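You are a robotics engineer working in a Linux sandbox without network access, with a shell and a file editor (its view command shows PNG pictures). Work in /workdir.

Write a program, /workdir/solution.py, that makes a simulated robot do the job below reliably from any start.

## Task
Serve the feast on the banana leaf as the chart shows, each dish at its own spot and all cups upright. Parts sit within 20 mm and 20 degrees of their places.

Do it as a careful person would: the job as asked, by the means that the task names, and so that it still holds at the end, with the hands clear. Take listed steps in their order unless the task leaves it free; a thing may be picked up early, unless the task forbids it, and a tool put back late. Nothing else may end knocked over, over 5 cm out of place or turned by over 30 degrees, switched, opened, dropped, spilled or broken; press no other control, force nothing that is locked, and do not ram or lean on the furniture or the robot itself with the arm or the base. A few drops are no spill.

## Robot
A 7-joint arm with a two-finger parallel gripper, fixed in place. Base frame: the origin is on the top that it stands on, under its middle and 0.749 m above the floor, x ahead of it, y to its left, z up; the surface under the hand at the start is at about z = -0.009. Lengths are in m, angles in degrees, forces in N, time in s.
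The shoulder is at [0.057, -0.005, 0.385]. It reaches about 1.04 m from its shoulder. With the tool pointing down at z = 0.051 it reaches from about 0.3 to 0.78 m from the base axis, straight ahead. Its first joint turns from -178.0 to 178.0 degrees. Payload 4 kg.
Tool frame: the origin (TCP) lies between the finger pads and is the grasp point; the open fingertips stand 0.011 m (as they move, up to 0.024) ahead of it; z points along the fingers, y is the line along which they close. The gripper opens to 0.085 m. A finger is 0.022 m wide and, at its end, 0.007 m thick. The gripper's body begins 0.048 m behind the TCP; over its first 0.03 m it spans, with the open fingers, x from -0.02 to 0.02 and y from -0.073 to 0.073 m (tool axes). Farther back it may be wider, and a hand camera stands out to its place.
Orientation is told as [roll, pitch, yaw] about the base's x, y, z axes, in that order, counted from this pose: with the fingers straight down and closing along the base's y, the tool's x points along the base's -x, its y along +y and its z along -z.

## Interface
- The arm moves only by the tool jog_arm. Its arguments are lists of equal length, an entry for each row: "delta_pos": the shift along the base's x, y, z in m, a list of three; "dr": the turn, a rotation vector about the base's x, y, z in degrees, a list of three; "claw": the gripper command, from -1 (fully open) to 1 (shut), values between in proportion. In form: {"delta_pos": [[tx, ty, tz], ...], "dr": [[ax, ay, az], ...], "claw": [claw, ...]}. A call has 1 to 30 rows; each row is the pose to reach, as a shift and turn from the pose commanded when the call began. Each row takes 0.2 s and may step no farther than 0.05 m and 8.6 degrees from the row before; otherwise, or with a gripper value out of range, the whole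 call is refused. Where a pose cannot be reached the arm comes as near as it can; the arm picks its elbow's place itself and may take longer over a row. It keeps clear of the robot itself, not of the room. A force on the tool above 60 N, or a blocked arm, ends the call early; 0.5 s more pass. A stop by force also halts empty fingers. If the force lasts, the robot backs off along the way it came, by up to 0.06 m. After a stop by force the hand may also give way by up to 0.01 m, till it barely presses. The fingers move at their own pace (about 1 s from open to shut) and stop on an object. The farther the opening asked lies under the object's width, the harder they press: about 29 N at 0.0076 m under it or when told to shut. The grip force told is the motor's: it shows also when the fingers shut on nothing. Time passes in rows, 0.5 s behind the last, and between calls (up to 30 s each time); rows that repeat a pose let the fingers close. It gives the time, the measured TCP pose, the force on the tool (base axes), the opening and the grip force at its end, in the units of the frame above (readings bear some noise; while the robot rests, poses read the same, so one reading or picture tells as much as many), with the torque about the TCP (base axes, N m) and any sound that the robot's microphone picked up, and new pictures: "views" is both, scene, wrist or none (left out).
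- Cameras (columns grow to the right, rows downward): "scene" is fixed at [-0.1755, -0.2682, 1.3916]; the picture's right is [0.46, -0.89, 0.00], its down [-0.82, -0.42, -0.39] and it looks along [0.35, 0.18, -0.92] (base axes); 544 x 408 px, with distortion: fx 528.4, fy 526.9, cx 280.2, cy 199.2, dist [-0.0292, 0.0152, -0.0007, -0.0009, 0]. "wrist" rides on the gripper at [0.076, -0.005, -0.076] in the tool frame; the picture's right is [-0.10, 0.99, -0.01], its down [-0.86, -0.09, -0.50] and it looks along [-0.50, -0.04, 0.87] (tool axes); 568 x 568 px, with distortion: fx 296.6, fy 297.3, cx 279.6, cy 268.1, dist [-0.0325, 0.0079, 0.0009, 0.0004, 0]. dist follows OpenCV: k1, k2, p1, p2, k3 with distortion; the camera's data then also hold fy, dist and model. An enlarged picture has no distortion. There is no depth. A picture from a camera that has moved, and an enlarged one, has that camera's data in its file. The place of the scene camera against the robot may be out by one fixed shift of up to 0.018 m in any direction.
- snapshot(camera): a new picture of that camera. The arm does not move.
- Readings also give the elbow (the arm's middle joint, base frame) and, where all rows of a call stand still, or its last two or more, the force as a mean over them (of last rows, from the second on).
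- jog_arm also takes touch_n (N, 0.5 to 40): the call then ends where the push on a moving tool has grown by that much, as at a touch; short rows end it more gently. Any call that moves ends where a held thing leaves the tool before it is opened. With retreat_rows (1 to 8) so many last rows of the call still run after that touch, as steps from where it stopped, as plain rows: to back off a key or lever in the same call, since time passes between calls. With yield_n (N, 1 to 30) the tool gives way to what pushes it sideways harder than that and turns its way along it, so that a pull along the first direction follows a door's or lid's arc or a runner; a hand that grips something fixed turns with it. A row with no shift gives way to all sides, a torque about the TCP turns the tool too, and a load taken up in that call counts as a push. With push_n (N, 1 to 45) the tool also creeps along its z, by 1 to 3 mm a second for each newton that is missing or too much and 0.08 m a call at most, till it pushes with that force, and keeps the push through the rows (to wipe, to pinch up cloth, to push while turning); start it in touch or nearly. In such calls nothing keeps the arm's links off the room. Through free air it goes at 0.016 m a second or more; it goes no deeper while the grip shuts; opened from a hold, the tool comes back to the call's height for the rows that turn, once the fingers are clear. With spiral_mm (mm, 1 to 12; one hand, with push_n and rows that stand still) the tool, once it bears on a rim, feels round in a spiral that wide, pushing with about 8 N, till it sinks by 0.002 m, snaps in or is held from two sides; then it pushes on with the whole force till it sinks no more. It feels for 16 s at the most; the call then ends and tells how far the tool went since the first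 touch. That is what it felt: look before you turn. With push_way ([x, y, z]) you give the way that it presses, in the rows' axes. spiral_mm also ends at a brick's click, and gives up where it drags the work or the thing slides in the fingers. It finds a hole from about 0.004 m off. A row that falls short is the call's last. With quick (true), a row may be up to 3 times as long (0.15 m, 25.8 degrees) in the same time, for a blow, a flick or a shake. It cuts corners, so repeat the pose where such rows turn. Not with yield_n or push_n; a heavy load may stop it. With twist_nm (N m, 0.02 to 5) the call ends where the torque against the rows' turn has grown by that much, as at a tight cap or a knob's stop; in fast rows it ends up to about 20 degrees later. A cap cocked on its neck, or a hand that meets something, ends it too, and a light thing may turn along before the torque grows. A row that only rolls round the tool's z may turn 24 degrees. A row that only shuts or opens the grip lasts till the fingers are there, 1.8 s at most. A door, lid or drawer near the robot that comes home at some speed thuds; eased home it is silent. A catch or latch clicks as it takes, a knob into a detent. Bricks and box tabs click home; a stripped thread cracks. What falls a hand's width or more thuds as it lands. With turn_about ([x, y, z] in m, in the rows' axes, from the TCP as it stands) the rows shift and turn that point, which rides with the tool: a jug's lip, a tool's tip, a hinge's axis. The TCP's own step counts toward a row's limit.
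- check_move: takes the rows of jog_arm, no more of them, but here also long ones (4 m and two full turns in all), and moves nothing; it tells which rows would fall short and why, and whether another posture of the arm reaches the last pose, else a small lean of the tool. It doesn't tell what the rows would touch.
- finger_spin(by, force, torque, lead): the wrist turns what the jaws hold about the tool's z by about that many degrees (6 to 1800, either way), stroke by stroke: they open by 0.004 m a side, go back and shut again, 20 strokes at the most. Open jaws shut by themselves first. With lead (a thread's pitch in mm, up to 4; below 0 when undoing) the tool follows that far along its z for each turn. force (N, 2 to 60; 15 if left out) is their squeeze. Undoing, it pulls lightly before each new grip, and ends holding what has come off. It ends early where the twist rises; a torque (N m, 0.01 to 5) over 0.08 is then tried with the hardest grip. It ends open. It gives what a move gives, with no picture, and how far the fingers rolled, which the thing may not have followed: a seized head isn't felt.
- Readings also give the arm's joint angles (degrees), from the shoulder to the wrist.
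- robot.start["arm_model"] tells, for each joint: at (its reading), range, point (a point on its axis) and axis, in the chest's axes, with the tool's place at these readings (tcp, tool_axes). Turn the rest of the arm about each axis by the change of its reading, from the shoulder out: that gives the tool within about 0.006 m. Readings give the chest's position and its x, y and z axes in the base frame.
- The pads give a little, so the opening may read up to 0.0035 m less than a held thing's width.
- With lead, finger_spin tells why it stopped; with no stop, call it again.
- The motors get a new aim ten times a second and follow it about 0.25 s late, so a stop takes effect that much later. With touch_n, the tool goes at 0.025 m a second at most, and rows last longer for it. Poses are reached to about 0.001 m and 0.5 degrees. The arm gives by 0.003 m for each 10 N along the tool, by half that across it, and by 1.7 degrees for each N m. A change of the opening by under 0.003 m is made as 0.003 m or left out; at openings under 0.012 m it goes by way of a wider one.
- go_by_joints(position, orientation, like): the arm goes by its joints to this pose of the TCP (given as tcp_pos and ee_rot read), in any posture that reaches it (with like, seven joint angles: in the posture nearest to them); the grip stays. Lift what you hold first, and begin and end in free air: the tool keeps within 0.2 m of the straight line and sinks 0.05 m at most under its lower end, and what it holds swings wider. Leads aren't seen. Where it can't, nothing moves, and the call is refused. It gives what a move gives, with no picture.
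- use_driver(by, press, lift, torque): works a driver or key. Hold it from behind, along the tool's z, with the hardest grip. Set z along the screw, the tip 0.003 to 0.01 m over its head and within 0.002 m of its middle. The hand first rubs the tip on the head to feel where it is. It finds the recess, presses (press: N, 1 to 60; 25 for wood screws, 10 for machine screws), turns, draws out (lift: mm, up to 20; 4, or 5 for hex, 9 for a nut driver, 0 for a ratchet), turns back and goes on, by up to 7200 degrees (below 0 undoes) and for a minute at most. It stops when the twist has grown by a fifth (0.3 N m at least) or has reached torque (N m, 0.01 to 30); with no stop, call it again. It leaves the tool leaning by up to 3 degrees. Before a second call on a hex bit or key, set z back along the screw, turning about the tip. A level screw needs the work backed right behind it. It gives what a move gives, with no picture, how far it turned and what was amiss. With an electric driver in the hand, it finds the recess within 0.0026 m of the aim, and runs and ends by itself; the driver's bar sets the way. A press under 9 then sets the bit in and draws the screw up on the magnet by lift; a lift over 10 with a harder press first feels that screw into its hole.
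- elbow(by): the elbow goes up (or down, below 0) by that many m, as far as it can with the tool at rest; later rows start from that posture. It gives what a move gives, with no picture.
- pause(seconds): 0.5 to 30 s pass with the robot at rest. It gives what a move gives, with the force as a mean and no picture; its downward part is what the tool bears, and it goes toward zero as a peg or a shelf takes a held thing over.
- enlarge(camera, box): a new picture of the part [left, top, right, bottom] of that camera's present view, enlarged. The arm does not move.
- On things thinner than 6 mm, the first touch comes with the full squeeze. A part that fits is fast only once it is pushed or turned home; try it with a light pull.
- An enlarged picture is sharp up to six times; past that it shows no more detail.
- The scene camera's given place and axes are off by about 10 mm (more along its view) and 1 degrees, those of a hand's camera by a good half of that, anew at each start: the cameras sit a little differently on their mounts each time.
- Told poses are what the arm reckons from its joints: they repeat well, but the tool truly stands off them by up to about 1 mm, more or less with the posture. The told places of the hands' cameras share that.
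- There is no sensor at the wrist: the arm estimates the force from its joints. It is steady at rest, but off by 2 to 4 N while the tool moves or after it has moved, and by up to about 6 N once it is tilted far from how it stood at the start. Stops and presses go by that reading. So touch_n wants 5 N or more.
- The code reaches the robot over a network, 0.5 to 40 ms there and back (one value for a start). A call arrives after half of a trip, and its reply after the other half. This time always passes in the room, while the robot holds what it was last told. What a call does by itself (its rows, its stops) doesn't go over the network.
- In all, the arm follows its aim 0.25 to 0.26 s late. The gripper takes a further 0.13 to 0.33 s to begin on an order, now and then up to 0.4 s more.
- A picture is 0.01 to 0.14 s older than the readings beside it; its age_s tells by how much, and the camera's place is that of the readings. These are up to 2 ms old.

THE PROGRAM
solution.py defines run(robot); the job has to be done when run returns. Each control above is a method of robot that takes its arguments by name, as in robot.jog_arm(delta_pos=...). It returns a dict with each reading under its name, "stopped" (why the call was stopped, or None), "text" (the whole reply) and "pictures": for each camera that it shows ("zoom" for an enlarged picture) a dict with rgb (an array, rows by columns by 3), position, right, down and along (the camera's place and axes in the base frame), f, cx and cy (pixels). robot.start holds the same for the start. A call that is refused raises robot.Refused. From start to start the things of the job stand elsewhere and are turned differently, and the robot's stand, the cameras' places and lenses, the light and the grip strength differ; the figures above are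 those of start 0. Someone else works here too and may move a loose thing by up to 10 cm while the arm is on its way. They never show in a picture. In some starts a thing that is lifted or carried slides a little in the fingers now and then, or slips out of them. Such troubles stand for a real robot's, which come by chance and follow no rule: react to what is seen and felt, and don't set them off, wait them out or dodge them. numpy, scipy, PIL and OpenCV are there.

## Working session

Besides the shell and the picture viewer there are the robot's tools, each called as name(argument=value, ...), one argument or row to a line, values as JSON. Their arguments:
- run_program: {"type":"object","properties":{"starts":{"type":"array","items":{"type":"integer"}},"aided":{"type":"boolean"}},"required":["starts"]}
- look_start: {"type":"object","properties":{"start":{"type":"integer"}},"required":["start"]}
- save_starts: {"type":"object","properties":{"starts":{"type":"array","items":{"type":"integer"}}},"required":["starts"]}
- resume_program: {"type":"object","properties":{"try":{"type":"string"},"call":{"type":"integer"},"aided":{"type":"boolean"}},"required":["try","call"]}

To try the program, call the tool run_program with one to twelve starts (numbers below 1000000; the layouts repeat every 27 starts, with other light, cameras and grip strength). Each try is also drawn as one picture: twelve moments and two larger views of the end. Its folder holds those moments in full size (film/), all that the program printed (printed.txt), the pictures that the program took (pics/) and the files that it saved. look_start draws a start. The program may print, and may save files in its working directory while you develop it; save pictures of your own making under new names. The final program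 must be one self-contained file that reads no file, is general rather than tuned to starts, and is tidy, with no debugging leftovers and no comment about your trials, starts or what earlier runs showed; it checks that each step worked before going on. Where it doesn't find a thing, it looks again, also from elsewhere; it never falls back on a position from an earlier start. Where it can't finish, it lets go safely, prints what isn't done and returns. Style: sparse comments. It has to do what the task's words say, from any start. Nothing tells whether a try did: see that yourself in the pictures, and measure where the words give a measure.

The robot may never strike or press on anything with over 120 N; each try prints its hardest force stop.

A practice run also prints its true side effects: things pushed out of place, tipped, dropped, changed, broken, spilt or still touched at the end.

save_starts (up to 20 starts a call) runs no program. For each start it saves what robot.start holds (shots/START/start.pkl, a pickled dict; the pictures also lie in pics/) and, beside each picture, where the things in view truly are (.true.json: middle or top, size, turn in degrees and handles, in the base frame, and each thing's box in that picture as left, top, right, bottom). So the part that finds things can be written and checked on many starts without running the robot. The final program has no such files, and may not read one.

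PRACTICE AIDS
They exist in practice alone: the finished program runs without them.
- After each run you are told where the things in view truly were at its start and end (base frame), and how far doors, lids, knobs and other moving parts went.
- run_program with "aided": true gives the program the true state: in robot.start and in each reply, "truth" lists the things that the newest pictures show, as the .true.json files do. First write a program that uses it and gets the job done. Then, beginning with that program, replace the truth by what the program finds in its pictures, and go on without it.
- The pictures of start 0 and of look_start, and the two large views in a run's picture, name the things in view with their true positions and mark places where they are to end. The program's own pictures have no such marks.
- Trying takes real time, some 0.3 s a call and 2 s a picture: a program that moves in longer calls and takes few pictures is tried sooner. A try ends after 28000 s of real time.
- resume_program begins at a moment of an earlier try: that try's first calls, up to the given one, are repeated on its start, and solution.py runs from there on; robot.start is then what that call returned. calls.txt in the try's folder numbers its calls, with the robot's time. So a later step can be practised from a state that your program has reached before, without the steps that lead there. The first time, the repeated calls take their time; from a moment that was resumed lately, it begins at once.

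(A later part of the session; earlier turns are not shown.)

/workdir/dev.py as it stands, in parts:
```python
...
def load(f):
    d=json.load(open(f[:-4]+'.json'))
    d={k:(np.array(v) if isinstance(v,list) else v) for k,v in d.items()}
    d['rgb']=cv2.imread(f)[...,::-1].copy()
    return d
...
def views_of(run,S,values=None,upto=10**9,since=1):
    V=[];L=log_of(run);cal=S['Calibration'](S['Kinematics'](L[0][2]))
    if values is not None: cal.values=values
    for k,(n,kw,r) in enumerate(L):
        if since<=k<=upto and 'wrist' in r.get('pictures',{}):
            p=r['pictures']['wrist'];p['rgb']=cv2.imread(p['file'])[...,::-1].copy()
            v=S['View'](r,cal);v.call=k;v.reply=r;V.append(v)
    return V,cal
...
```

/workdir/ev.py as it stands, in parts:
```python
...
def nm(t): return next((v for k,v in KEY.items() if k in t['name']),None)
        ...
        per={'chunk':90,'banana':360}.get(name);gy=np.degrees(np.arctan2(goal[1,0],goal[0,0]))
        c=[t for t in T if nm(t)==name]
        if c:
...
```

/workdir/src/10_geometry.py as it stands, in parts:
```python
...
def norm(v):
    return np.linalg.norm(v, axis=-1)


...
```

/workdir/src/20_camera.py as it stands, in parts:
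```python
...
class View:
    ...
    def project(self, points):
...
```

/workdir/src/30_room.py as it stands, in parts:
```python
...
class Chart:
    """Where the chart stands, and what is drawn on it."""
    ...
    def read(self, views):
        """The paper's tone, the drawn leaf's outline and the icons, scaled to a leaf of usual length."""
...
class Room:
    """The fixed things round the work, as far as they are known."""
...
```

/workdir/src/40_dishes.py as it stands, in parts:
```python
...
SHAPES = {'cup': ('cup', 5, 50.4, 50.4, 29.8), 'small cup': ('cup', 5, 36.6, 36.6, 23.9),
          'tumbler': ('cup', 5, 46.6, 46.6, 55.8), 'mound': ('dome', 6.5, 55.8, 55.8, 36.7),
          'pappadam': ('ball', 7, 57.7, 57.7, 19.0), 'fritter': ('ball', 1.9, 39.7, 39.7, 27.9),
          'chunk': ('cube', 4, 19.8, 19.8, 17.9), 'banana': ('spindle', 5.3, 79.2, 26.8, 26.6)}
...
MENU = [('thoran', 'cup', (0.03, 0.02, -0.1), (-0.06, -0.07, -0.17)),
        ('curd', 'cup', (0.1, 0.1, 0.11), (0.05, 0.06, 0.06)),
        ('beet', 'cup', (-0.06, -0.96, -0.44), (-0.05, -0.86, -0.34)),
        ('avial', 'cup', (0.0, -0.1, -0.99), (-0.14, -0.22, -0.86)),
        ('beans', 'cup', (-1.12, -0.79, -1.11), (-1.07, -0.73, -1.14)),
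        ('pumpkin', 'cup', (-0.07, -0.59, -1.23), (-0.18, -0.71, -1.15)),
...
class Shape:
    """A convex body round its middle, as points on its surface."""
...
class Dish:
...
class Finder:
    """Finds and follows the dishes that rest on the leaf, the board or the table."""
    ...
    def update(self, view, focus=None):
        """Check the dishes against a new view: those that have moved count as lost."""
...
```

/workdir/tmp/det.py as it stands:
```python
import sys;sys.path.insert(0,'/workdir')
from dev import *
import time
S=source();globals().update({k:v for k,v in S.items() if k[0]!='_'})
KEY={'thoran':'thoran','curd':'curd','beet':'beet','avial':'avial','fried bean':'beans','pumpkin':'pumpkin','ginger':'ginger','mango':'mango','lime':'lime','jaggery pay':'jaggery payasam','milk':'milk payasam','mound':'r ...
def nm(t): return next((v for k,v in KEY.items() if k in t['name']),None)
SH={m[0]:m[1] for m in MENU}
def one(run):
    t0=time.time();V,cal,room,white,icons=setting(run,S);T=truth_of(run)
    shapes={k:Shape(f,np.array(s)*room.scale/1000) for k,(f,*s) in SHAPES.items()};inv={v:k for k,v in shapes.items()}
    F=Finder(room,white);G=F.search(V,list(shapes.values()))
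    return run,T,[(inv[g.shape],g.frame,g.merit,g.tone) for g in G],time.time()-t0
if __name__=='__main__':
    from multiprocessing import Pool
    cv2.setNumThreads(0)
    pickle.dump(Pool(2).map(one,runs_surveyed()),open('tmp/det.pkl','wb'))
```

run_program(
  starts=[217,225,240,230,236,241,229,227],
  aided=true,
)

```text
start 217: the program ran to its end; ended at 997 s after 376 calls; force stops 0; side effects: none; picture: runs/026_start217/film.png
truly, at the start (base frame, m): thoran cup middle [0.257, -0.3, 0.023], turned 129.0 degrees; curd relish cup middle [0.415, 0.243, 0.025], turned -131.0 degrees; beetroot relish cup middle [0.565, -0.195, 0.023], turned -19.0 degrees; avial cup middle [0.302, 0.307, 0.023], turned -33.0 degrees; fried bean cup middle [0.497, 0.426, 0.023], turned -77.0 degrees; pumpkin curry cup middle [0.465, -0.345, 0.023], turned 126.0 degrees; ginger pickle cup middle [0.256, 0.418, 0.02], turned 33.0 degrees; mango pickle cup middle [0.323, -0.147, 0.022], turned -59.0 degrees; lime pickle cup middle [0.365, -0.331, 0.02], turned 141.0 degrees; jaggery payasam tumbler middle [0.341, 0.39, 0.036], turned 66.0 degrees; milk payasam tumbler middle [0.115, -0.164, 0.019], turned -83.0 degrees; red rice mound middle [0.206, 0.302, 0.026], turned -76.0 degrees; red rice mound middle [0.383, 0.137, 0.028], turned -15.0 degrees; small pappadam middle [0.248, -0.217, 0.018], turned -140.0 degrees; rice fritter middle [0.334, 0.235, 0.024], turned -35.0 degrees; jaggery banana chunk middle [0.452, 0.519, 0.006], turned 38.0 degrees
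truly, at the end (base frame, m): thoran cup middle [0.456, -0.057, 0.025], turned -145.0 degrees; curd relish cup middle [0.451, 0.069, 0.025], turned -160.0 degrees; beetroot relish cup middle [0.452, 0.006, 0.025], turned -33.0 degrees; fried bean cup middle [0.388, -0.059, 0.025], turned -130.0 degrees; pumpkin curry cup middle [0.391, -0.124, 0.025], turned 139.0 degrees; ginger pickle cup middle [0.429, 0.186, 0.022], turned -9.0 degrees; mango pickle cup middle [0.451, 0.131, 0.022], turned -31.0 degrees; lime pickle cup middle [0.394, 0.13, 0.022], turned -148.0 degrees; jaggery payasam tumbler middle [0.286, -0.127, 0.037], turned -12.0 degrees; milk payasam tumbler middle [0.284, -0.062, 0.037], turned -17.0 degrees; red rice mound middle [0.304, 0.08, 0.028], turned -95.0 degrees; red rice mound middle [0.306, 0.011, 0.028], turned -33.0 degrees; small pappadam middle [0.285, 0.147, 0.02], turned -59.0 degrees; rice fritter middle [0.381, 0.037, 0.024], turned -67.0 degrees; jaggery banana chunk middle [0.387, 0.223, 0.019], turned 2.0 degrees; jaggery banana chunk middle [0.162, -0.286, 0.006], turned 127.0 degrees
Not served: chunk

start 225: the program ran to its end; ended at 792 s after 290 calls; force stops 0; side effects: none; picture: runs/026_start225/film.png
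truly, at the start (base frame, m): thoran cup middle [0.346, 0.29, 0.025], turned -148.0 degrees; curd relish cup middle [0.214, 0.187, 0.025], turned 72.0 degrees; beetroot relish cup middle [0.566, -0.332, 0.025], turned -94.0 degrees; avial cup middle [0.294, 0.202, 0.025], turned -25.0 degrees; fried bean cup middle [0.255, -0.23, 0.027], turned -25.0 degrees; pumpkin curry cup middle [0.408, 0.2, 0.025], turned -147.0 degrees; ginger pickle cup middle [0.309, -0.311, 0.022], turned 121.0 degrees; mango pickle cup middle [0.456, -0.357, 0.022], turned -117.0 degrees; lime pickle cup middle [0.134, 0.338, 0.022], turned -53.0 degrees; jaggery payasam tumbler middle [0.307, 0.129, 0.041], turned 66.0 degrees; milk payasam tumbler middle [0.418, -0.55, 0.022], turned -178.0 degrees; red rice mound middle [0.34, -0.445, 0.029], turned 81.0 degrees; red rice mound middle [0.274, 0.267, 0.029], turned -122.0 degrees; rice fritter middle [0.404, 0.069, 0.026], turned -31.0 degrees; jaggery banana chunk middle [0.202, 0.298, 0.019], turned 162.0 degrees; jaggery banana chunk middle [0.53, -0.45, 0.019], turned -34.0 degrees
truly, at the end (base frame, m): thoran cup middle [0.448, -0.156, 0.027], turned 87.0 degrees; curd relish cup middle [0.435, -0.021, 0.027], turned 127.0 degrees; beetroot relish cup middle [0.441, -0.09, 0.027], turned -72.0 degrees; avial cup middle [0.453, -0.225, 0.027], turned -144.0 degrees; fried bean cup middle [0.375, -0.163, 0.027], turned -5.0 degrees; pumpkin curry cup middle [0.382, -0.231, 0.027], turned 144.0 degrees; ginger pickle cup middle [0.406, 0.099, 0.024], turned -179.0 degrees; mango pickle cup middle [0.43, 0.042, 0.024], turned -72.0 degrees; lime pickle cup middle [0.369, 0.038, 0.024], turned -122.0 degrees; jaggery payasam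 tumbler middle [0.273, -0.238, 0.041], turned -6.0 degrees; milk payasam tumbler middle [0.263, -0.173, 0.041], turned 134.0 degrees; red rice mound middle [0.283, -0.093, 0.031], turned 119.0 degrees; red rice mound middle [0.279, -0.02, 0.031], turned -176.0 degrees; small pappadam middle [0.254, 0.05, 0.021], turned -11.0 degrees; rice fritter middle [0.36, -0.06, 0.026], turned -57.0 degrees; jaggery banana chunk middle [0.359, 0.137, 0.021], turned -175.0 degrees
The feast is served.

start 240: the program ran to its end; ended at 831 s after 314 calls; force stops 0; side effects: none; picture: runs/026_start240/film.png
truly, at the start (base frame, m): thoran cup middle [0.446, 0.41, 0.017], turned 151.0 degrees; curd relish cup middle [0.266, -0.231, 0.017], turned 147.0 degrees; beetroot relish cup middle [0.437, 0.514, 0.017], turned -172.0 degrees; avial cup middle [0.302, 0.361, 0.017], turned -35.0 degrees; fried bean cup middle [0.52, -0.125, 0.017], turned 32.0 degrees; pumpkin curry cup middle [0.208, -0.144, 0.017], turned 19.0 degrees; ginger pickle cup middle [0.183, 0.44, 0.014], turned 35.0 degrees; mango pickle cup middle [0.312, -0.095, 0.016], turned -41.0 degrees; lime pickle cup middle [0.459, -0.203, 0.014], turned -134.0 degrees; jaggery payasam tumbler middle [0.062, 0.501, 0.013], turned 95.0 degrees; milk payasam tumbler middle [0.442, -0.317, 0.03], turned 139.0 degrees; red rice mound middle [0.355, 0.164, 0.022], turned -26.0 degrees; red rice mound middle [0.412, 0.583, 0.015], turned 82.0 degrees; small pappadam middle [0.377, -0.351, 0.004], turned -117.0 degrees; rice fritter middle [0.368, 0.48, 0.016], turned 118.0 degrees; jaggery banana chunk middle [0.34, 0.306, 0.013], turned -174.0 degrees
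truly, at the end (base frame, m): thoran cup middle [0.46, 0.015, 0.019], turned 95.0 degrees; curd relish cup middle [0.448, 0.143, 0.019], turned -153.0 degrees; beetroot relish cup middle [0.454, 0.078, 0.019], turned 179.0 degrees; avial cup middle [0.465, -0.049, 0.019], turned -86.0 degrees; fried bean cup middle [0.395, 0.008, 0.019], turned 78.0 degrees; pumpkin curry cup middle [0.403, -0.058, 0.019], turned -55.0 degrees; ginger pickle cup middle [0.416, 0.255, 0.016], turned -8.0 degrees; mango pickle cup middle [0.441, 0.203, 0.016], turned 15.0 degrees; lime pickle cup middle [0.384, 0.197, 0.016], turned -73.0 degrees; jaggery payasam tumbler middle [0.298, -0.07, 0.032], turned 17.0 degrees; milk payasam tumbler middle [0.29, -0.006, 0.032], turned -178.0 degrees; red rice mound middle [0.297, 0.139, 0.022], turned -28.0 degrees; red rice mound middle [0.306, 0.07, 0.022], turned 124.0 degrees; small pappadam middle [0.272, 0.206, 0.014], turned -57.0 degrees; rice fritter middle [0.379, 0.104, 0.018], turned 80.0 degrees; jaggery banana chunk middle [0.368, 0.29, 0.013], turned -172.0 degrees
The feast is served.

start 230: the program ran to its end; ended at 784 s after 305 calls; force stops 0; side effects: none; picture: runs/026_start230/film.png
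truly, at the start (base frame, m): thoran cup middle [0.022, 0.52, 0.019], turned -5.0 degrees; curd relish cup middle [0.423, -0.046, 0.019], turned 11.0 degrees; beetroot relish cup middle [0.004, 0.406, 0.019], turned -15.0 degrees; avial cup middle [0.224, 0.009, 0.019], turned 82.0 degrees; fried bean cup middle [-0.013, 0.587, 0.019], turned 59.0 degrees; pumpkin curry cup middle [0.549, 0.151, 0.019], turned -25.0 degrees; ginger pickle cup middle [-0.085, 0.464, 0.015], turned 110.0 degrees; mango pickle cup middle [-0.204, 0.392, 0.015], turned -3.0 degrees; lime pickle cup middle [0.366, 0.0, 0.015], turned -25.0 degrees; jaggery payasam tumbler middle [0.094, 0.569, 0.032], turned -2.0 degrees; milk payasam tumbler middle [0.464, -0.111, 0.032], turned 13.0 degrees; red rice mound middle [-0.077, 0.366, 0.022], turned 126.0 degrees; red rice mound middle [0.202, 0.341, 0.024], turned -120.0 degrees; small pappadam middle [0.334, 0.181, 0.015], turned 1.0 degrees; rice fritter middle [0.507, 0.042, 0.017], turned 139.0 degrees; jaggery banana chunk middle [-0.154, 0.34, 0.012], turned -119.0 degrees
truly, at the end (base frame, m): thoran cup middle [0.358, 0.239, 0.021], turned -170.0 degrees; curd relish cup middle [0.261, 0.333, 0.021], turned 10.0 degrees; beetroot relish cup middle [0.31, 0.284, 0.021], turned -88.0 degrees; avial cup middle [0.407, 0.188, 0.021], turned 36.0 degrees; fried bean cup middle [0.309, 0.187, 0.021], turned 16.0 degrees; pumpkin curry cup middle [0.357, 0.139, 0.021], turned -11.0 degrees; ginger pickle cup middle [0.16, 0.402, 0.017], turned 86.0 degrees; mango pickle cup middle [0.215, 0.377, 0.017], turned -53.0 degrees; lime pickle cup middle [0.174, 0.333, 0.017], turned 53.0 degrees; jaggery payasam tumbler middle [0.279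, 0.059, 0.034], turned -67.0 degrees; milk payasam tumbler middle [0.231, 0.105, 0.034], turned 63.0 degrees; red rice mound middle [0.193, 0.179, 0.024], turned 52.0 degrees; red rice mound middle [0.141, 0.23, 0.024], turned -92.0 degrees; small pappadam middle [0.076, 0.266, 0.015], turned 90.0 degrees; rice fritter middle [0.231, 0.254, 0.02], turned -175.0 degrees; jaggery banana chunk middle [0.099, 0.401, 0.014], turned -135.0 degrees
The feast is served.

start 236: the program ran to its end; ended at 746 s after 293 calls; force stops 0; side effects: none; picture: runs/026_start236/film.png
truly, at the start (base frame, m): thoran cup middle [0.224, 0.432, 0.024], turned 170.0 degrees; curd relish cup middle [0.115, 0.418, 0.024], turned 0.0 degrees; beetroot relish cup middle [0.638, 0.14, 0.024], turned 58.0 degrees; avial cup middle [0.569, -0.126, 0.024], turned -108.0 degrees; fried bean cup middle [0.393, -0.066, 0.024], turned 97.0 degrees; pumpkin curry cup middle [0.1, 0.327, 0.024], turned -119.0 degrees; ginger pickle cup middle [0.678, 0.024, 0.021], turned 67.0 degrees; mango pickle cup middle [0.128, 0.528, 0.021], turned -11.0 degrees; lime pickle cup middle [0.501, -0.06, 0.021], turned 48.0 degrees; jaggery payasam tumbler middle [0.164, 0.293, 0.038], turned -79.0 degrees; milk payasam tumbler middle [0.627, -0.179, 0.024], turned 148.0 degrees; red rice mound middle [0.349, 0.226, 0.029], turned 58.0 degrees; small pappadam middle [0.485, -0.214, 0.018], turned -16.0 degrees; rice fritter middle [0.034, 0.254, 0.023], turned -68.0 degrees; jaggery banana chunk middle [-0.073, 0.375, 0.018], turned -93.0 degrees; jaggery banana chunk middle [0.456, -0.023, 0.018], turned -88.0 degrees
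truly, at the end (base frame, m): thoran cup middle [0.457, 0.177, 0.025], turned 120.0 degrees; curd relish cup middle [0.364, 0.257, 0.025], turned 28.0 degrees; beetroot relish cup middle [0.408, 0.219, 0.025], turned 78.0 degrees; avial cup middle [0.503, 0.134, 0.025], turned -16.0 degrees; fried bean cup middle [0.414, 0.129, 0.025], turned 160.0 degrees; pumpkin curry cup middle [0.46, 0.088, 0.025], turned 165.0 degrees; ginger pickle cup middle [0.27, 0.315, 0.023], turned 122.0 degrees; mango pickle cup middle [0.32, 0.296, 0.023], turned -45.0 degrees; lime pickle cup middle [0.284, 0.254, 0.023], turned 118.0 degrees; jaggery payasam tumbler middle [0.395, 0.012, 0.038], turned -145.0 degrees; milk payasam tumbler middle [0.349, 0.052, 0.038], turned -179.0 degrees; red rice mound middle [0.262, 0.159, 0.029], turned 71.0 degrees; red rice mound middle [0.311, 0.115, 0.029], turned 40.0 degrees; small pappadam middle [0.2, 0.189, 0.02], turned 71.0 degrees; rice fritter middle [0.34, 0.187, 0.025], turned -121.0 degrees; jaggery banana chunk middle [0.214, 0.311, 0.02], turned -131.0 degrees
The feast is served.

start 241: the program ran to its end; ended at 729 s after 287 calls; force stops 0; side effects: none; picture: runs/026_start241/film.png
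truly, at the start (base frame, m): curd relish cup middle [0.276, 0.214, 0.023], turned 142.0 degrees; beetroot relish cup middle [0.447, 0.336, 0.023], turned -57.0 degrees; avial cup middle [0.498, -0.275, 0.023], turned -107.0 degrees; fried bean cup middle [0.167, 0.232, 0.023], turned -87.0 degrees; pumpkin curry cup middle [0.387, 0.235, 0.023], turned -107.0 degrees; ginger pickle cup middle [0.305, -0.357, 0.02], turned -93.0 degrees; mango pickle cup middle [0.362, 0.3, 0.02], turned 10.0 degrees; lime pickle cup middle [0.487, -0.418, 0.02], turned 75.0 degrees; jaggery payasam tumbler middle [0.39, 0.102, 0.038], turned -64.0 degrees; milk payasam tumbler middle [0.446, -0.456, 0.036], turned 105.0 degrees; red rice mound middle [0.242, 0.323, 0.026], turned 57.0 degrees; red rice mound middle [0.324, -0.454, 0.026], turned 91.0 degrees; small pappadam middle [0.298, -0.122, 0.019], turned 72.0 degrees; rice fritter middle [0.169, 0.326, 0.022], turned -102.0 degrees; jaggery banana chunk middle [0.078, 0.283, 0.006], turned 11.0 degrees; small banana middle [0.405, -0.257, 0.022], turned -73.0 degrees
truly, at the end (base frame, m): thoran cup middle [0.444, -0.129, 0.025], turned -175.0 degrees; curd relish cup middle [0.429, 0.007, 0.025], turned 100.0 degrees; beetroot relish cup middle [0.437, -0.061, 0.025], turned -100.0 degrees; avial cup middle [0.45, -0.197, 0.025], turned -114.0 degrees; fried bean cup middle [0.374, -0.135, 0.025], turned -160.0 degrees; pumpkin curry cup middle [0.381, -0.202, 0.025], turned -174.0 degrees; ginger pickle cup middle [0.397, 0.123, 0.022], turned -6.0 degrees; mango pickle cup middle [0.423, 0.068, 0.022], turned -21.0 degrees; lime pickle cup middle [0.362, 0.062, 0.022], turned 71.0 degrees; jaggery payasam tumbler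 middle [0.27, -0.215, 0.038], turned -133.0 degrees; milk payasam tumbler middle [0.264, -0.149, 0.038], turned 121.0 degrees; red rice mound middle [0.274, 0.003, 0.028], turned 8.0 degrees; red rice mound middle [0.282, -0.067, 0.028], turned 159.0 degrees; small pappadam middle [0.247, 0.073, 0.019], turned 116.0 degrees; rice fritter middle [0.358, -0.034, 0.024], turned 176.0 degrees; jaggery banana chunk middle [0.348, 0.163, 0.02], turned 23.0 degrees
The feast is served.

start 229: the program ran to its end; ended at 708 s after 287 calls; force stops 0; side effects: none; picture: runs/026_start229/film.png
truly, at the start (base frame, m): thoran cup middle [0.285, 0.352, 0.018], turned 27.0 degrees; curd relish cup middle [0.216, 0.194, 0.018], turned -137.0 degrees; beetroot relish cup middle [0.274, 0.128, 0.018], turned 172.0 degrees; avial cup middle [0.772, -0.059, 0.018], turned 63.0 degrees; fried bean cup middle [0.586, -0.36, 0.006], turned -31.0 degrees; pumpkin curry cup middle [0.328, 0.215, 0.018], turned -165.0 degrees; ginger pickle cup middle [0.806, -0.185, 0.015], turned -16.0 degrees; mango pickle cup middle [0.157, 0.094, 0.015], turned -140.0 degrees; lime pickle cup middle [0.635, -0.208, 0.015], turned 7.0 degrees; jaggery payasam tumbler middle [0.239, 0.255, 0.031], turned -169.0 degrees; milk payasam tumbler middle [0.856, -0.099, 0.031], turned -3.0 degrees; red rice mound middle [0.388, 0.074, 0.023], turned -3.0 degrees; red rice mound middle [0.736, -0.229, 0.021], turned -28.0 degrees; small pappadam middle [0.883, -0.235, 0.004], turned -30.0 degrees; rice fritter middle [0.416, 0.2, 0.018], turned -119.0 degrees; jaggery banana chunk middle [0.31, 0.297, 0.011], turned -12.0 degrees
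truly, at the end (base frame, m): thoran cup middle [0.641, 0.004, 0.02], turned -30.0 degrees; curd relish cup middle [0.54, 0.091, 0.02], turned 56.0 degrees; beetroot relish cup middle [0.591, 0.046, 0.02], turned 111.0 degrees; avial cup middle [0.692, -0.04, 0.02], turned 20.0 degrees; fried bean cup middle [0.596, -0.05, 0.02], turned -10.0 degrees; pumpkin curry cup middle [0.647, -0.094, 0.02], turned -175.0 degrees; ginger pickle cup middle [0.436, 0.152, 0.017], turned 9.0 degrees; mango pickle cup middle [0.492, 0.132, 0.017], turned 121.0 degrees; lime pickle cup middle [0.455, 0.086, 0.017], turned 37.0 degrees; jaggery payasam tumbler middle [0.576, -0.177, 0.033], turned 121.0 degrees; milk payasam tumbler middle [0.524, -0.132, 0.033], turned -10.0 degrees; red rice mound middle [0.429, -0.018, 0.023], turned -18.0 degrees; red rice mound middle [0.483, -0.064, 0.023], turned -15.0 degrees; small pappadam middle [0.364, 0.015, 0.014], turned -56.0 degrees; rice fritter middle [0.516, 0.012, 0.019], turned -160.0 degrees; jaggery banana chunk middle [0.379, 0.146, 0.013], turned -41.0 degrees
The feast is served.

start 227: the program ran to its end; ended at 694 s after 265 calls; force stops 0; side effects: none; picture: runs/026_start227/film.png
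truly, at the start (base frame, m): thoran cup middle [0.337, 0.516, 0.019], turned 55.0 degrees; curd relish cup middle [0.422, 0.527, 0.018], turned -84.0 degrees; beetroot relish cup middle [0.503, 0.036, 0.017], turned 162.0 degrees; avial cup middle [0.443, 0.609, 0.017], turned -151.0 degrees; fried bean cup middle [0.283, 0.17, 0.019], turned -38.0 degrees; pumpkin curry cup middle [0.299, -0.052, 0.017], turned -53.0 degrees; ginger pickle cup middle [0.195, 0.705, 0.003], turned 110.0 degrees; mango pickle cup middle [0.291, 0.057, 0.014], turned -168.0 degrees; lime pickle cup middle [0.463, -0.045, 0.014], turned 118.0 degrees; jaggery payasam tumbler middle [0.557, 0.621, 0.03], turned 158.0 degrees; milk payasam tumbler middle [0.474, -0.127, 0.03], turned 83.0 degrees; red rice mound middle [0.354, 0.32, 0.022], turned -178.0 degrees; red rice mound middle [0.322, 0.621, 0.02], turned -7.0 degrees; small pappadam middle [0.27, -0.136, 0.003], turned -3.0 degrees; rice fritter middle [0.498, 0.688, 0.016], turned 131.0 degrees; jaggery banana chunk middle [0.508, 0.517, 0.011], turned 106.0 degrees
truly, at the end (base frame, m): thoran cup middle [0.459, 0.188, 0.019], turned 18.0 degrees; curd relish cup middle [0.47, 0.32, 0.019], turned -85.0 degrees; beetroot relish cup middle [0.466, 0.254, 0.019], turned -150.0 degrees; avial cup middle [0.453, 0.122, 0.019], turned -178.0 degrees; fried bean cup middle [0.39, 0.194, 0.019], turned -60.0 degrees; pumpkin curry cup middle [0.384, 0.126, 0.019], turned -44.0 degrees; ginger pickle cup middle [0.463, 0.444, 0.016], turned 79.0 degrees; mango pickle cup middle [0.479, 0.384, 0.016], turned -46.0 degrees; lime pickle cup middle [0.418, 0.391, 0.016], turned 169.0 degrees; jaggery payasam tumbler middle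 [0.275, 0.136, 0.032], turned -142.0 degrees; milk payasam tumbler middle [0.28, 0.204, 0.032], turned 137.0 degrees; red rice mound middle [0.312, 0.278, 0.022], turned -171.0 degrees; red rice mound middle [0.319, 0.348, 0.022], turned -22.0 degrees; small pappadam middle [0.307, 0.422, 0.013], turned 51.0 degrees; rice fritter middle [0.394, 0.296, 0.018], turned 35.0 degrees; jaggery banana chunk middle [0.424, 0.488, 0.013], turned 86.0 degrees
The feast is served.
```

```bash
cd /workdir; python3 ev.py 026; grep -h mouth runs/026_*/dev.txt | sed 's/np.float[0-9]*//g'; grep -n -i -E "chunk|PICK|SLIP" runs/026_start217/dev.txt | cut -c1-220 | head -70
```

```text
026_start217 377 calls 996.9 s {'held': 18, 'PICK FAILED': 1, 'recover': 6, 'no route': 16, 'parked at': 1}
    mm 45.8 chunk | tilt 0.0 thoran | yaw 0.4 chunk | Not served: chunk
026_start225 291 calls 792.1 s {'held': 19, 'no route': 1, 'parked at': 1}
    mm 3.6 jaggery payasam | tilt 0.0 thoran | yaw 0.5 chunk | The feast is served.
026_start227 266 calls 693.6 s {'held': 18}
    mm 48.4 chunk | tilt 0.0 banana* | yaw 1.3 chunk | The feast is served.
026_start229 288 calls 708.4 s {'held': 20, 'CARRY STOP': 1, 'SLIPPED': 1, 'recover': 1}
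    mm 46.4 chunk | tilt 0.0 thoran | yaw 0.6 chunk | The feast is served.
026_start230 306 calls 784.4 s {'held': 20, 'recover': 2, 'CARRY STOP': 1, 'SLIPPED': 1}
    mm 2.6 thoran | tilt 0.0 thoran | yaw 0.6 chunk | The feast is served.
026_start236 294 calls 746.3 s {'held': 20, 'CARRY STOP': 1, 'SLIPPED': 1, 'recover': 1, 'no route': 1}
    mm 2.7 banana* | tilt 0.0 thoran | yaw 0.4 chunk | The feast is served.
026_start240 315 calls 830.9 s {'held': 19, 'recover': 2, 'SLIPPED': 1}
    mm 45.7 chunk | tilt 0.0 thoran | yaw 1.4 chunk | The feast is served.
026_start241 288 calls 729.2 s {'held': 20, 'CARRY STOP': 1, 'SLIPPED': 1, 'recover': 1}
    mm 2.3 chunk | tilt 90.0 chunk | yaw 17.4 chunk | The feast is served.
[54 206s] mouth [(0.03827868), (0.053144146)] [ 0.1148 -0.1639  0.0196] [-0.9906 -0.1294  0.045 ] [(-0.7), (-0.4), (0.32), (0.64)]
[345 840s] mouth [(0.043044493), (0.04942001)] [ 0.2837 -0.2528  0.0313] [-0.7511 -0.6601 -0.0119] [(-0.67), (-0.37), (0.37), (0.67)]
[51 209s] mouth [0.03, (0.053549465)] [ 0.4187 -0.5508  0.0233] [ 0.039  -0.9989  0.0262] [(-0.36), (-0.41), (0.33), (0.27)]
[49 207s] mouth [(0.03846211), (0.11043755)] [0.0606 0.5006 0.0133] [-0.9973 -0.0687  0.0277] [(-0.45), (-0.42), (0.36), (0.67)]
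34:[44 148s] found chunk [ 0.1619 -0.2854  0.0053] 0.95 0.32 False
35:[44 148s] found chunk [0.452  0.5186 0.0055] 0.93 0.31 False
97:[161 458s] --- serve chunk 0 [0.452  0.5186 0.0053]
101:[202 489s] PICK FAILED chunk None 0.0125 0.1 (np.float64(0.0009760707116558037), np.float64(0.001747031313597181))
102:[204 491s] recover chunk 0.27
105:[209 502s] found chunk [0.4162 0.5548 0.0055] 0.98 0.35 False
106:[209 502s] --- serve chunk 1 [0.4162 0.5548 0.0053]
110:[215 514s] held chunk 0.0192 0.0152 0.0188 12.7
124:[243 578s] --- serve chunk 0 [ 0.1616 -0.2853  0.0053]
125:[243 578s] no route chunk
132:[254 604s] --- serve chunk 0 [ 0.1616 -0.2853  0.0053]
133:[254 604s] no route chunk
140:[265 629s] --- serve chunk 0 [ 0.1616 -0.2853  0.0053]
141:[265 629s] no route chunk
148:[277 660s] --- serve chunk 0 [ 0.1616 -0.2853  0.0053]
149:[277 660s] no route chunk
158:[289 690s] --- serve chunk 0 [ 0.1616 -0.2853  0.0053]
159:[289 690s] no route chunk
162:[289 690s] --- park? chunk False
163:[289 690s] no route chunk
179:[309 737s] --- serve chunk 0 [ 0.1615 -0.2856  0.0053]
180:[309 737s] no route chunk
182:[309 737s] --- park? chunk False
183:[309 737s] no route chunk
203:[320 772s] found chunk [0.3866 0.2225 0.0189] 0.97 0.45 False
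209:[324 787s] found chunk [ 0.1623 -0.2853  0.0055] 0.89 0.26 False
227:[345 840s] --- serve chunk 0 [ 0.1623 -0.2853  0.0053]
228:[345 840s] no route chunk
235:[358 872s] --- serve chunk 0 [ 0.1623 -0.2853  0.0053]
236:[358 873s] no route chunk
237:[358 873s] --- park? chunk False
238:[358 873s] no route chunk
259:[370 906s] found chunk [0.3866 0.2226 0.0189] 0.98 0.47 False
261:[370 906s] recover chunk 0.27
264:[376 924s] found chunk [ 0.1621 -0.2856  0.0055] 0.99 0.36 False
265:[376 924s] --- serve chunk 0 [ 0.1621 -0.2856  0.0053]
266:[376 924s] no route chunk
267:[376 924s] --- park? chunk False
268:[376 924s] no route chunk
```

```bash
cd /workdir && sed -i "s/        c=\[t for t in T if nm(t)==name\]/        c=[t for t in T if nm(t)==name and (name not in ('chunk','rice') or lost or np.hypot(*(t['centre'][:2]-frame[:2,3]))<0.015)]/" ev.py && python3 - <<'E'
import json,glob,pickle
for f in sorted(glob.glob('shots/*/pics/000_scene.true.json'),key=lambda f:int(f.split('/')[1])):
    T=json.load(open(f))['things']
    o=[(t['name'][-14:],t['tilt'],t['centre']) for t in T if t.get('tilt',0)>30]
    if o: print(f.split('/')[1],o)
for run in ('019_start218','026_start241'):
    L=pickle.load(open('runs/%s/log.pkl'%run,'rb'));seen=set()
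    for k,(n,kw,r) in enumerate(L):
        for t in r.get('truth') or []:
            if 'chunk' in t['name'] and (key:=(tuple(round(c,2) for c in t['centre']),t['tilt'])) not in seen: seen.add(key);print(run,k,t)
E
for r in 229 230 236 240 241; do echo == $r; grep -E -B6 -A12 "SLIPPED" runs/026_start$r/dev.txt | grep -v travel | sed 's/np.float[0-9]*//g' | cut -c1-170; done
```

```text
1 [('ayasam tumbler', 89, [0.116, -0.165, 0.019])]
9 [('ayasam tumbler', 89, [0.418, -0.551, 0.022])]
24 [('ayasam tumbler', 89, [0.056, 0.5, 0.013])]
25 [('y banana chunk', 90, [0.078, 0.284, 0.006])]
28 [('ayasam tumbler', 89, [0.121, -0.163, 0.019])]
36 [('ayasam tumbler', 89, [0.418, -0.549, 0.022])]
51 [('ayasam tumbler', 89, [0.05, 0.5, 0.013])]
55 [('ayasam tumbler', 89, [0.126, -0.163, 0.019])]
019_start218 0 {'name': 'jaggery banana chunk', 'centre': [0.112, 0.429, 0.012], 'size': [0.019, 0.019, 0.017], 'yaw': -171.0, 'tilt': 0, 'foot_top_z': [0.003, 0.02]}
019_start218 262 {'name': 'jaggery banana chunk', 'centre': [0.26, 0.317, 0.088], 'size': [0.019, 0.019, 0.017], 'yaw': -142.0, 'tilt': 1, 'foot_top_z': [0.079, 0.096]}
019_start218 263 {'name': 'jaggery banana chunk', 'centre': [0.261, 0.317, 0.014], 'size': [0.019, 0.019, 0.017], 'yaw': -142.0, 'tilt': 0, 'foot_top_z': [0.005, 0.022]}
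019_start218 271 {'name': 'jaggery banana chunk', 'centre': [0.557, -0.245, 0.001], 'size': [0.019, 0.019, 0.017], 'yaw': 57.0, 'tilt': 90, 'foot_top_z': [-0.008, 0.01]}
019_start218 367 {'name': 'jaggery banana chunk', 'centre': [0.524, 0.058, 0.066], 'size': [0.019, 0.019, 0.017], 'yaw': 48.0, 'tilt': 90, 'foot_top_z': [0.056, 0.075]}
019_start218 368 {'name': 'jaggery banana chunk', 'centre': [0.279, 0.278, 0.065], 'size': [0.019, 0.019, 0.017], 'yaw': 39.0, 'tilt': 90, 'foot_top_z': [0.056, 0.075]}
019_start218 369 {'name': 'jaggery banana chunk', 'centre': [0.279, 0.276, 0.015], 'size': [0.019, 0.019, 0.017], 'yaw': 39.0, 'tilt': 90, 'foot_top_z': [0.006, 0.024]}
026_start241 0 {'name': 'jaggery banana chunk', 'centre': [0.078, 0.283, 0.006], 'size': [0.02, 0.02, 0.018], 'yaw': 11.0, 'tilt': 90, 'foot_top_z': [-0.004, 0.016]}
026_start241 13 {'name': 'jaggery banana chunk', 'centre': [0.191, -0.269, 0.017], 'size': [0.02, 0.02, 0.018], 'yaw': -62.0, 'tilt': 0, 'foot_top_z': [0.007, 0.026]}
026_start241 178 {'name': 'jaggery banana chunk', 'centre': [0.348, 0.161, 0.071], 'size': [0.02, 0.02, 0.018], 'yaw': 144.0, 'tilt': 90, 'foot_top_z': [0.061, 0.081]}
026_start241 179 {'name': 'jaggery banana chunk', 'centre': [0.348, 0.163, 0.02], 'size': [0.02, 0.02, 0.018], 'yaw': 102.0, 'tilt': 91, 'foot_top_z': [0.01, 0.03]}
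026_start241 180 {'name': 'jaggery banana chunk', 'centre': [0.348, 0.163, 0.02], 'size': [0.02, 0.02, 0.018], 'yaw': 98.0, 'tilt': 90, 'foot_top_z': [0.009, 0.03]}
026_start241 218 {'name': 'jaggery banana chunk', 'centre': [0.341, 0.113, 0.019], 'size': [0.02, 0.02, 0.018], 'yaw': 5.0, 'tilt': 0, 'foot_top_z': [0.009, 0.028]}
== 229
[180 495s] --- serve pumpkin 0 [0.3285 0.2155 0.0168]
[182 502s] route 0.5 best 0.18 tilt 0 z 0.08 gaps [0.0404] [0.0076]
[185 506s] feel False [ 0.0003 -0.0005  0.    ] [-0.7, -0.5, -0.2] 0.1
[187 510s] held pumpkin 0.0511 0.0461 0.0504 27.7
[188 512s] CARRY STOP stopped in row 8: the held thing left the tool; the commanded pose is now the measured one 0.0464 0.0
[198 517s] SLIPPED pumpkin None [0.3555 0.1876 0.0799]
[201 520s] recover pumpkin 0.27
[206 531s] found pumpkin [0.3407 0.2054 0.017 ] 1.0 0.33 False
[206 531s] --- serve pumpkin 1 [0.3407 0.2054 0.0168]
[207 536s] route 0.46 best 0.19 tilt 0 z 0.08 gaps [0.0196] [0.0108]
[210 541s] feel False [-0.0001  0.0006  0.0001] [-0.1, 0.7, 0.2] 0.1
[212 544s] held pumpkin 0.0511 0.0461 0.0504 34.4
[214 554s] feel False [ 0.0005 -0.0006  0.0007] [0.7, -0.1, -0.7] 34.2
[217 557s] --- serve fritter 0 [0.4161 0.1995 0.0159]
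== 230
[255 677s] --- serve milk payasam 0 [ 0.3956 -0.1285  0.0318]
[257 685s] route 1.65 best 1.08 tilt 30 z 0.119 gaps [1.] [0.0138]
[260 690s] feel False [-0.0004 -0.0005  0.0006] [-0.5, 0.9, -2.3] 0.1
[262 694s] held milk payasam 0.0482 0.0432 0.0468 33.8
[263 696s] CARRY STOP stopped in row 6: the held thing left the tool; the commanded pose is now the measured one 0.0428 0.0
[273 701s] SLIPPED milk payasam None [ 0.4    -0.1241  0.1071]
[276 703s] recover milk payasam 0.27
[281 713s] found milk payasam [ 0.3912 -0.1332  0.0328] 0.76 0.14 False
[281 713s] --- serve milk payasam 1 [ 0.3912 -0.1332  0.0318]
[282 718s] route 1.66 best 1.08 tilt 30 z 0.119 gaps [1.] [0.0138]
[285 723s] feel False [ 0.0004 -0.     -0.0002] [-0.6, 1.6, -2.1] 0.0
[287 727s] held milk payasam 0.0482 0.0432 0.0468 33.6
[289 738s] feel False [ 0.0002 -0.0002  0.0007] [-0.3, -0.3, 3.7] 34.0
== 236
[101 314s] --- serve curd 0 [0.1149 0.4184 0.0229]
[103 320s] route 0.26 best 0.01 tilt 0 z 0.087 gaps [0.0232] [0.0244]
[106 325s] feel False [ 0.0001 -0.0001  0.0001] [2.4, -1.4, 1.5] 0.2
[108 328s] held curd 0.0472 0.0422 0.0464 15.8
[109 332s] CARRY STOP stopped in row 14: the held thing left the tool; the commanded pose is now the measured one 0.0424 0.2
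[119 337s] SLIPPED curd None [0.2742 0.3472 0.0866]
[122 340s] recover curd 0.27
[127 353s] found curd [0.2565 0.3695 0.0234] 0.82 0.2 False
[127 353s] --- serve curd 1 [0.2565 0.3695 0.0229]
[128 358s] route 0.34 best 0.04 tilt 0 z 0.087 gaps [1.] [0.0203]
[131 363s] feel False [-0.0003  0.0002  0.0007] [0.8, -1.4, 3.0] 0.1
[133 366s] held curd 0.0472 0.0422 0.0464 15.8
[135 373s] feel False [0.0001 0.0008 0.0013] [1.7, -1.1, 4.9] 16.5
[138 378s] --- serve mango 0 [0.1294 0.5269 0.0201]
== 240
[163 478s] feel False [ 0.0006 -0.0003 -0.0006] [-0.4, 0.3, 2.1] 0.1
[165 482s] held beans 0.0497 0.0447 0.0488 27.6
[167 490s] feel True [-0.0005  0.0002  0.0207] [0.8, -0.2, 1.1] 36.7
[168 491s] feel True [-0.0003  0.0001  0.0207] [1.2, -0.5, 0.5] 37.3
[170 498s] feel True [ 0.0002 -0.0006  0.0142] [-0.9, -1.0, 1.3] 35.8
[171 500s] feel True [ 0.0001 -0.0005  0.0142] [-0.6, -1.2, 1.9] 35.6
[171 500s] SLIPPED beans stopped in row 3: the force on the tool changed by as much as was asked; the commanded pose now lies on the row's line, as far along as the tool 
[174 504s] recover beans 0.27
[179 514s] found beans [ 0.5192 -0.124   0.0173] 0.99 0.35 False
[179 514s] --- serve beans 1 [ 0.5192 -0.124   0.0166]
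[180 519s] route 0.36 best 0.03 tilt 0 z 0.08 gaps [0.0434] [0.0212]
[181 520s] check avial 0.98 0.9 0.0051 [0.03 0.01 0.17]
[183 524s] feel False [ 0.0007 -0.0002  0.0001] [0.5, 1.3, 0.6] 0.0
[185 527s] held beans 0.0497 0.0447 0.048 26.0
[187 534s] feel False [-0.      0.0004  0.0004] [-0.5, 1.6, 2.1] 26.9
[190 538s] --- serve fritter 0 [0.3666 0.4812 0.0157]
== 241
[122 356s] --- serve ginger 0 [ 0.3059 -0.3558  0.02  ]
[123 362s] route 0.29 best 0.0 tilt 0 z 0.086 gaps [0.0177] [0.0272]
[126 367s] feel False [-0.0004  0.0001  0.0004] [-1.0, -0.3, 2.4] 0.1
[128 370s] held ginger 0.0376 0.0326 0.0367 19.8
[129 373s] CARRY STOP stopped in row 10: the held thing left the tool; the commanded pose is now the measured one 0.0328 0.0
[139 378s] SLIPPED ginger None [ 0.3726 -0.2795  0.0856]
[142 380s] recover ginger 0.27
[147 392s] found ginger [ 0.3544 -0.3084  0.0203] 1.0 0.36 False
[147 392s] --- serve ginger 1 [ 0.3544 -0.3084  0.02  ]
[148 397s] route 0.25 best 0.0 tilt 0 z 0.086 gaps [0.0262] [0.0323]
[151 402s] feel False [ 0.0004 -0.0005 -0.0001] [0.3, -0.2, 1.1] 0.0
[153 404s] held ginger 0.0376 0.0326 0.0367 18.8
[155 414s] feel False [0.0005 0.0001 0.0003] [-0.2, 0.9, 2.5] 19.1
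[158 418s] --- serve lime 0 [ 0.4869 -0.4153  0.02  ]
```

```bash
cd /workdir && cat > tr.py <<'E'
import sys,pickle,glob,numpy as np
run=sorted(glob.glob('runs/*'+sys.argv[1]))[-1];L=pickle.load(open(run+'/log.pkl','rb'));a,b=map(int,sys.argv[3].split('-'));last=None
for k in range(a,min(b+1,len(L))):
    n,kw,r=L[k];T=[(t['centre'],t['yaw'],t['tilt']) for t in r.get('truth') or [] if sys.argv[2] in t['name']]
    if T!=last or len(sys.argv)>4: print(k,r.get('t'),r.get('tcp_pos'),r.get('ee_rot'),r.get('gripper_width'),r.get('gripper_force'),T)
    last=T
E
python3 tr.py 026_start240 bean 160-174 1; python3 - <<'E'
import pickle,glob,re,numpy as np
exec(open('ev.py').read().split('for run in')[0])
# in-hand shift between 'held' and the end of set-down
for run in sorted(glob.glob('runs/026_*')):
    L=pickle.load(open(run+'/log.pkl','rb'));txt=open(run+'/dev.txt').read()
    for m in re.finditer(r'\[(\d+) \d+s\] held ([a-z ]+) [\d.]+ .*\n\[(\d+) \d+s\] feel (.*)',txt):
        a,name,b=int(m[1]),m[2],int(m[3]);o=[]
        for k in (a,b-1,b,b+2):
            r=L[k][2];c=[t for t in r['truth'] if nm(t)==name]
            if c: t=min(c,key=lambda t:np.linalg.norm(np.subtract(t['centre'],r['tcp_pos'])));d=np.subtract(t['centre'],r['tcp_pos'])*1000;o.append((round(np.hypot(*d[:2])),round(d[2]),t['tilt']))
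        if len(o)==4 and (abs(o[1][1]-o[0][1])>2 or abs(o[1][0]-o[0][0])>2 or abs(o[1][2]-o[0][2])>3) and o[0][0]<30: print(run[-3:],a,name,o,m[4][:34])
E
```

```text
160 444.2 [0.5195, -0.1246, 0.1025] [0.1, 0.1, 104.9] 0.0615 0.1 [([0.52, -0.125, 0.017], 32.0, 0)]
161 444.9 [0.5196, -0.124, 0.1028] [0.0, 0.2, 105.0] 0.0615 0.1 [([0.52, -0.125, 0.017], 32.0, 0)]
162 445.9 [0.5196, -0.124, 0.1028] [0.0, 0.2, 105.0] 0.0615 0.1 [([0.52, -0.125, 0.017], 32.0, 0)]
163 450.3 [0.5206, -0.1241, 0.0272] [0.0, -0.4, 105.0] 0.0615 0.1 [([0.52, -0.125, 0.017], 32.0, 0)]
164 452.1 [0.5206, -0.1241, 0.0274] [0.0, -0.4, 105.0] 0.0488 27.6 [([0.521, -0.125, 0.017], 32.0, 0)]
165 452.9 [0.5206, -0.1241, 0.0274] [0.0, -0.4, 105.0] 0.0488 27.6 [([0.521, -0.125, 0.017], 32.0, 0)]
166 456.3 [0.3958, 0.0065, 0.0799] [0.1, -0.1, 156.9] 0.0485 38.0 [([0.396, 0.006, 0.049], 80.0, 1)]
167 458.6 [0.3952, 0.0069, 0.05] [-0.3, 0.0, 157.4] 0.0485 36.7 [([0.396, 0.007, 0.019], 80.0, 0)]
168 459.6 [0.3954, 0.0068, 0.05] [-0.3, 0.0, 157.4] 0.0485 37.3 [([0.396, 0.007, 0.019], 80.0, 0)]
169 462.1 [0.5206, -0.1249, 0.0794] [0.4, 0.3, 104.9] 0.0485 35.5 [([0.52, -0.125, 0.055], 26.0, 0)]
170 464.8 [0.5202, -0.1244, 0.0415] [0.0, 0.0, 105.0] 0.0485 35.8 [([0.52, -0.125, 0.017], 26.0, 0)]
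171 465.8 [0.5201, -0.1243, 0.0415] [0.0, 0.0, 105.0] 0.0485 35.6 [([0.52, -0.125, 0.017], 26.0, 0)]
172 467.0 [0.5197, -0.1232, 0.0414] [0.0, 0.0, 105.0] 0.0573 0.2 [([0.519, -0.124, 0.017], 26.0, 0)]
173 468.5 [0.5206, -0.1246, 0.1032] [-0.1, 0.0, 105.0] 0.0573 0.0 [([0.519, -0.124, 0.017], 26.0, 0)]
174 469.3 [0.5204, -0.125, 0.1027] [0.0, 0.0, 105.0] 0.0573 0.1 [([0.519, -0.124, 0.017], 26.0, 0)]
217 353 milk payasam [(10, -8, 89), (7, -10, 1), (6, -10, 1), (6, -77, 0)] True [0.0002 0.0005 0.0022] [-1.5,
225 243 pappadam [(2, -16, 10), (3, -17, 3), (2, -17, 3), (2, -93, 0)] False [-0.0003  0.0003  0.0004] [1
225 270 milk payasam [(8, -10, 89), (10, -9, 0), (10, -8, 1), (10, -75, 0)] True [-0.0005  0.0001  0.0016] [0.
227 223 pappadam [(4, -14, 11), (2, -15, 3), (1, -15, 2), (2, -90, 0)] False [ 0.0003 -0.0004  0.0008] [1
229 245 pappadam [(2, -16, 11), (6, -16, 3), (6, -15, 2), (5, -89, 0)] False [0.0002 0.0002 0.0013] [-1.2
236 262 rice [(5, -12, 16), (4, -18, 7), (4, -18, 0), (4, -17, 0)] True [ 0.0002 -0.0002  0.0087] [0.
240 165 beans [(1, -10, 0), (1, -31, 1), (1, -31, 0), (1, -24, 0)] True [-0.0005  0.0002  0.0207] [0.
240 268 pappadam [(6, -15, 15), (4, -17, 4), (3, -17, 1), (3, -91, 0)] False [ 0.     -0.0005  0.0012] [0
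240 282 jaggery payasam [(6, -11, 89), (11, -6, 1), (11, -6, 1), (10, -6, 0)] True [0.0005 0.0005 0.0039] [0.6, 
241 116 avial [(1, -11, 0), (2, -16, 0), (2, -16, 0), (2, -16, 0)] True [ 0.0003 -0.0006  0.0057] [-0
```

```bash
cd /workdir && cat > tmp/w.py <<'E'
from det import *
def resume(run,name='first'):
    run=sorted(glob.glob('/workdir/runs/'+run+'*'))[-1]
    E=pickle.load(open(run+'/%s.pkl'%name,'rb'));room=Room();vars(room).update(E['room']);room.chart=Chart.__new__(Chart);vars(room.chart).update(E['chart'])
    shapes={k:Shape(f,p/1000,np.multiply(s,room.scale/1000)) for k,(f,p,*s) in SHAPES.items()}
    D=[Dish(n,shapes[m[1]],m[3],g,f,l) for m,(n,g,f,l) in zip(MENU,E['dishes'])]
    return run,room,D,Finder(room,E['white'],D),lambda a,b:views_of(run,S,E['cal'],b,a)[0]
def crop(v,p,rad,size,polys=()):
    c=v.project(p);r=max(3,int(rad*v.focal[0]/((p-v.eye)@v.frame[:3,2])))
    im=cv2.resize(cv2.getRectSubPix(v.rgb,(2*r,2*r),tuple(map(float,c))),(size,size),interpolation=cv2.INTER_CUBIC)[...,::-1].copy()
    for P in polys: cv2.polylines(im,[cv2.convexHull(((v.project(P)-c)*size/2/r+size/2-0.5).round().astype(np.int32))],True,(0,255,0))
    return im
E
cat > tmp/m.py <<'E'
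from w import *
rows=[]
for run,a,b,p in (('026_start217',45,54,[0.1148,-0.1639,0.0196]),('026_start217',336,345,[0.2837,-0.2528,0.0313]),('026_start225',42,51,[0.4187,-0.5508,0.0233]),('026_start240',41,49,[0.0606,0.5006,0.0133])):
    run,room,D,F,views=resume(run);V=views(a,b)[-4:]
    rows.append(np.hstack([crop(v,np.array(p),0.05,230) for v in V]))
cv2.imwrite('t.png',np.vstack(rows))
E
cd tmp && OMP_NUM_THREADS=1 python3 m.py; cd ..; sed -n 160,236p runs/026_start217/dev.txt | grep -v -E "travel|found (th|cu|be|av|pu|gi|ma|li|ja|ri|pa|fr|ba|ch)" | cut -c1-150; python3 tr.py 026_start217 milk 289-360
```

```text
[289 690s] --- serve milk payasam 0 [ 0.1148 -0.1639  0.0196]
[289 690s] no route milk payasam
[289 690s] --- park? chunk False
[289 690s] no route chunk
[289 690s] --- park? milk payasam False
[292 703s] route 4.29 best 4.19 tilt -125 z 0.063 gaps [0.014] [0.0205]
[296 710s] feel False [-0.0004 -0.0002  0.    ] [1.2, -2.2, 1.1] 0.0
[298 713s] held milk payasam 0.0453 0.0403 0.0441 15.7
[300 719s] feel True [-0.0004 -0.0002  0.0031] [0.2, -2.2, 0.7] 15.9
[301 722s] feel True [-0.      0.0002  0.0028] [-0.1, -1.9, -0.2] 16.0
[304 725s] check milk payasam 0.65 0.58 0.0074 [-0.01 -0.01  0.19]
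[304 725s] parked at [ 0.2813 -0.2543  0.0312] [-0.7544 -0.6565  0.    ]
[304 725s] recover milk payasam 0.27
[309 737s] found milk payasam [ 0.4334 -0.0817  0.0379] 0.98 0.31 False
[309 737s] --- serve milk payasam 1 [ 0.4334 -0.0817  0.0377]
[309 737s] no route milk payasam
[309 737s] --- serve chunk 0 [ 0.1615 -0.2856  0.0053]
[309 737s] no route chunk
[309 737s] --- park? milk payasam True
[309 737s] --- park? chunk False
[309 737s] no route chunk
[320 772s] recover milk payasam 0.27
[324 787s] found milk payasam [0.3066 0.101  0.0381] 0.87 0.02 False
[324 787s] --- serve milk payasam 1 [0.3066 0.101  0.0377]
[325 791s] route 3.95 best 3.47 tilt 15 z 0.124 gaps [0.001] [0.006]
[326 792s] check milk payasam 0.51 0.47 0.0087 [0.   0.1  0.13]
[326 792s] recover milk payasam 0.27
[331 802s] recover milk payasam 0.4
[337 819s] found milk payasam [ 0.2837 -0.2522  0.0313] 0.62 0.13 True
[345 840s] mouth [np.float32(0.043044493), np.float32(0.04942001)] [ 0.2837 -0.2528  0.0313] [-0.7511 -0.6601 -0.0119] [np.float64(-0.67), np.float64(
[345 840s] --- serve chunk 0 [ 0.1623 -0.2853  0.0053]
[345 840s] no route chunk
[345 840s] --- serve milk payasam 2 [ 0.2837 -0.2528  0.0313]
[348 849s] route 3.13 best 2.62 tilt 30 z 0.123 gaps [0.0269] [0.011]
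[351 853s] feel False [-0.0003 -0.0006  0.0005] [0.1, -1.4, 1.5] 0.1
[353 857s] held milk payasam 0.0453 0.0403 0.0441 15.6
[355 868s] feel True [0.0002 0.0005 0.0022] [-1.5, -2.3, 1.4] 15.7
[358 872s] --- serve chunk 0 [ 0.1623 -0.2853  0.0053]
[358 873s] no route chunk
289 714.3 [0.2888, -0.1264, 0.1134] [0.1, -15.1, 177.9] 0.0528 0.1 [([0.115, -0.164, 0.019], -83.0, 89)]
297 742.5 [0.1207, -0.1636, 0.0291] [0.2, 37.6, 6.9] 0.0441 16.1 [([0.116, -0.164, 0.019], -82.0, 89)]
299 746.3 [0.2875, -0.2494, 0.0629] [-0.3, 35.1, 41.1] 0.0441 16.1 [([0.284, -0.253, 0.053], -48.0, 92)]
300 749.0 [0.286, -0.25, 0.0416] [-0.1, 34.7, 41.1] 0.0441 15.9 [([0.283, -0.254, 0.032], -48.0, 92)]
301 750.4 [0.2864, -0.2496, 0.0413] [-0.1, 35.4, 40.8] 0.0441 16.0 [([0.283, -0.253, 0.031], -49.0, 92)]
302 751.7 [0.2858, -0.2505, 0.0413] [0.0, 34.9, 40.8] 0.0693 0.0 [([0.282, -0.253, 0.031], -49.0, 89)]
352 918.9 [0.2756, -0.2604, 0.0377] [-0.2, 60.6, -138.7] 0.0441 15.7 [([0.283, -0.254, 0.03], -49.0, 89)]
354 924.3 [0.2862, -0.0568, 0.1228] [0.4, -29.7, -118.5] 0.0441 15.6 [([0.284, -0.063, 0.113], -17.0, 1)]
355 929.1 [0.2865, -0.0564, 0.0477] [-0.3, -30.0, -118.2] 0.0435 15.7 [([0.284, -0.062, 0.038], -17.0, 1)]
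356 930.6 [0.2866, -0.0564, 0.0477] [-0.3, -30.0, -118.2] 0.0531 0.0 [([0.284, -0.062, 0.037], -17.0, 0)]
```

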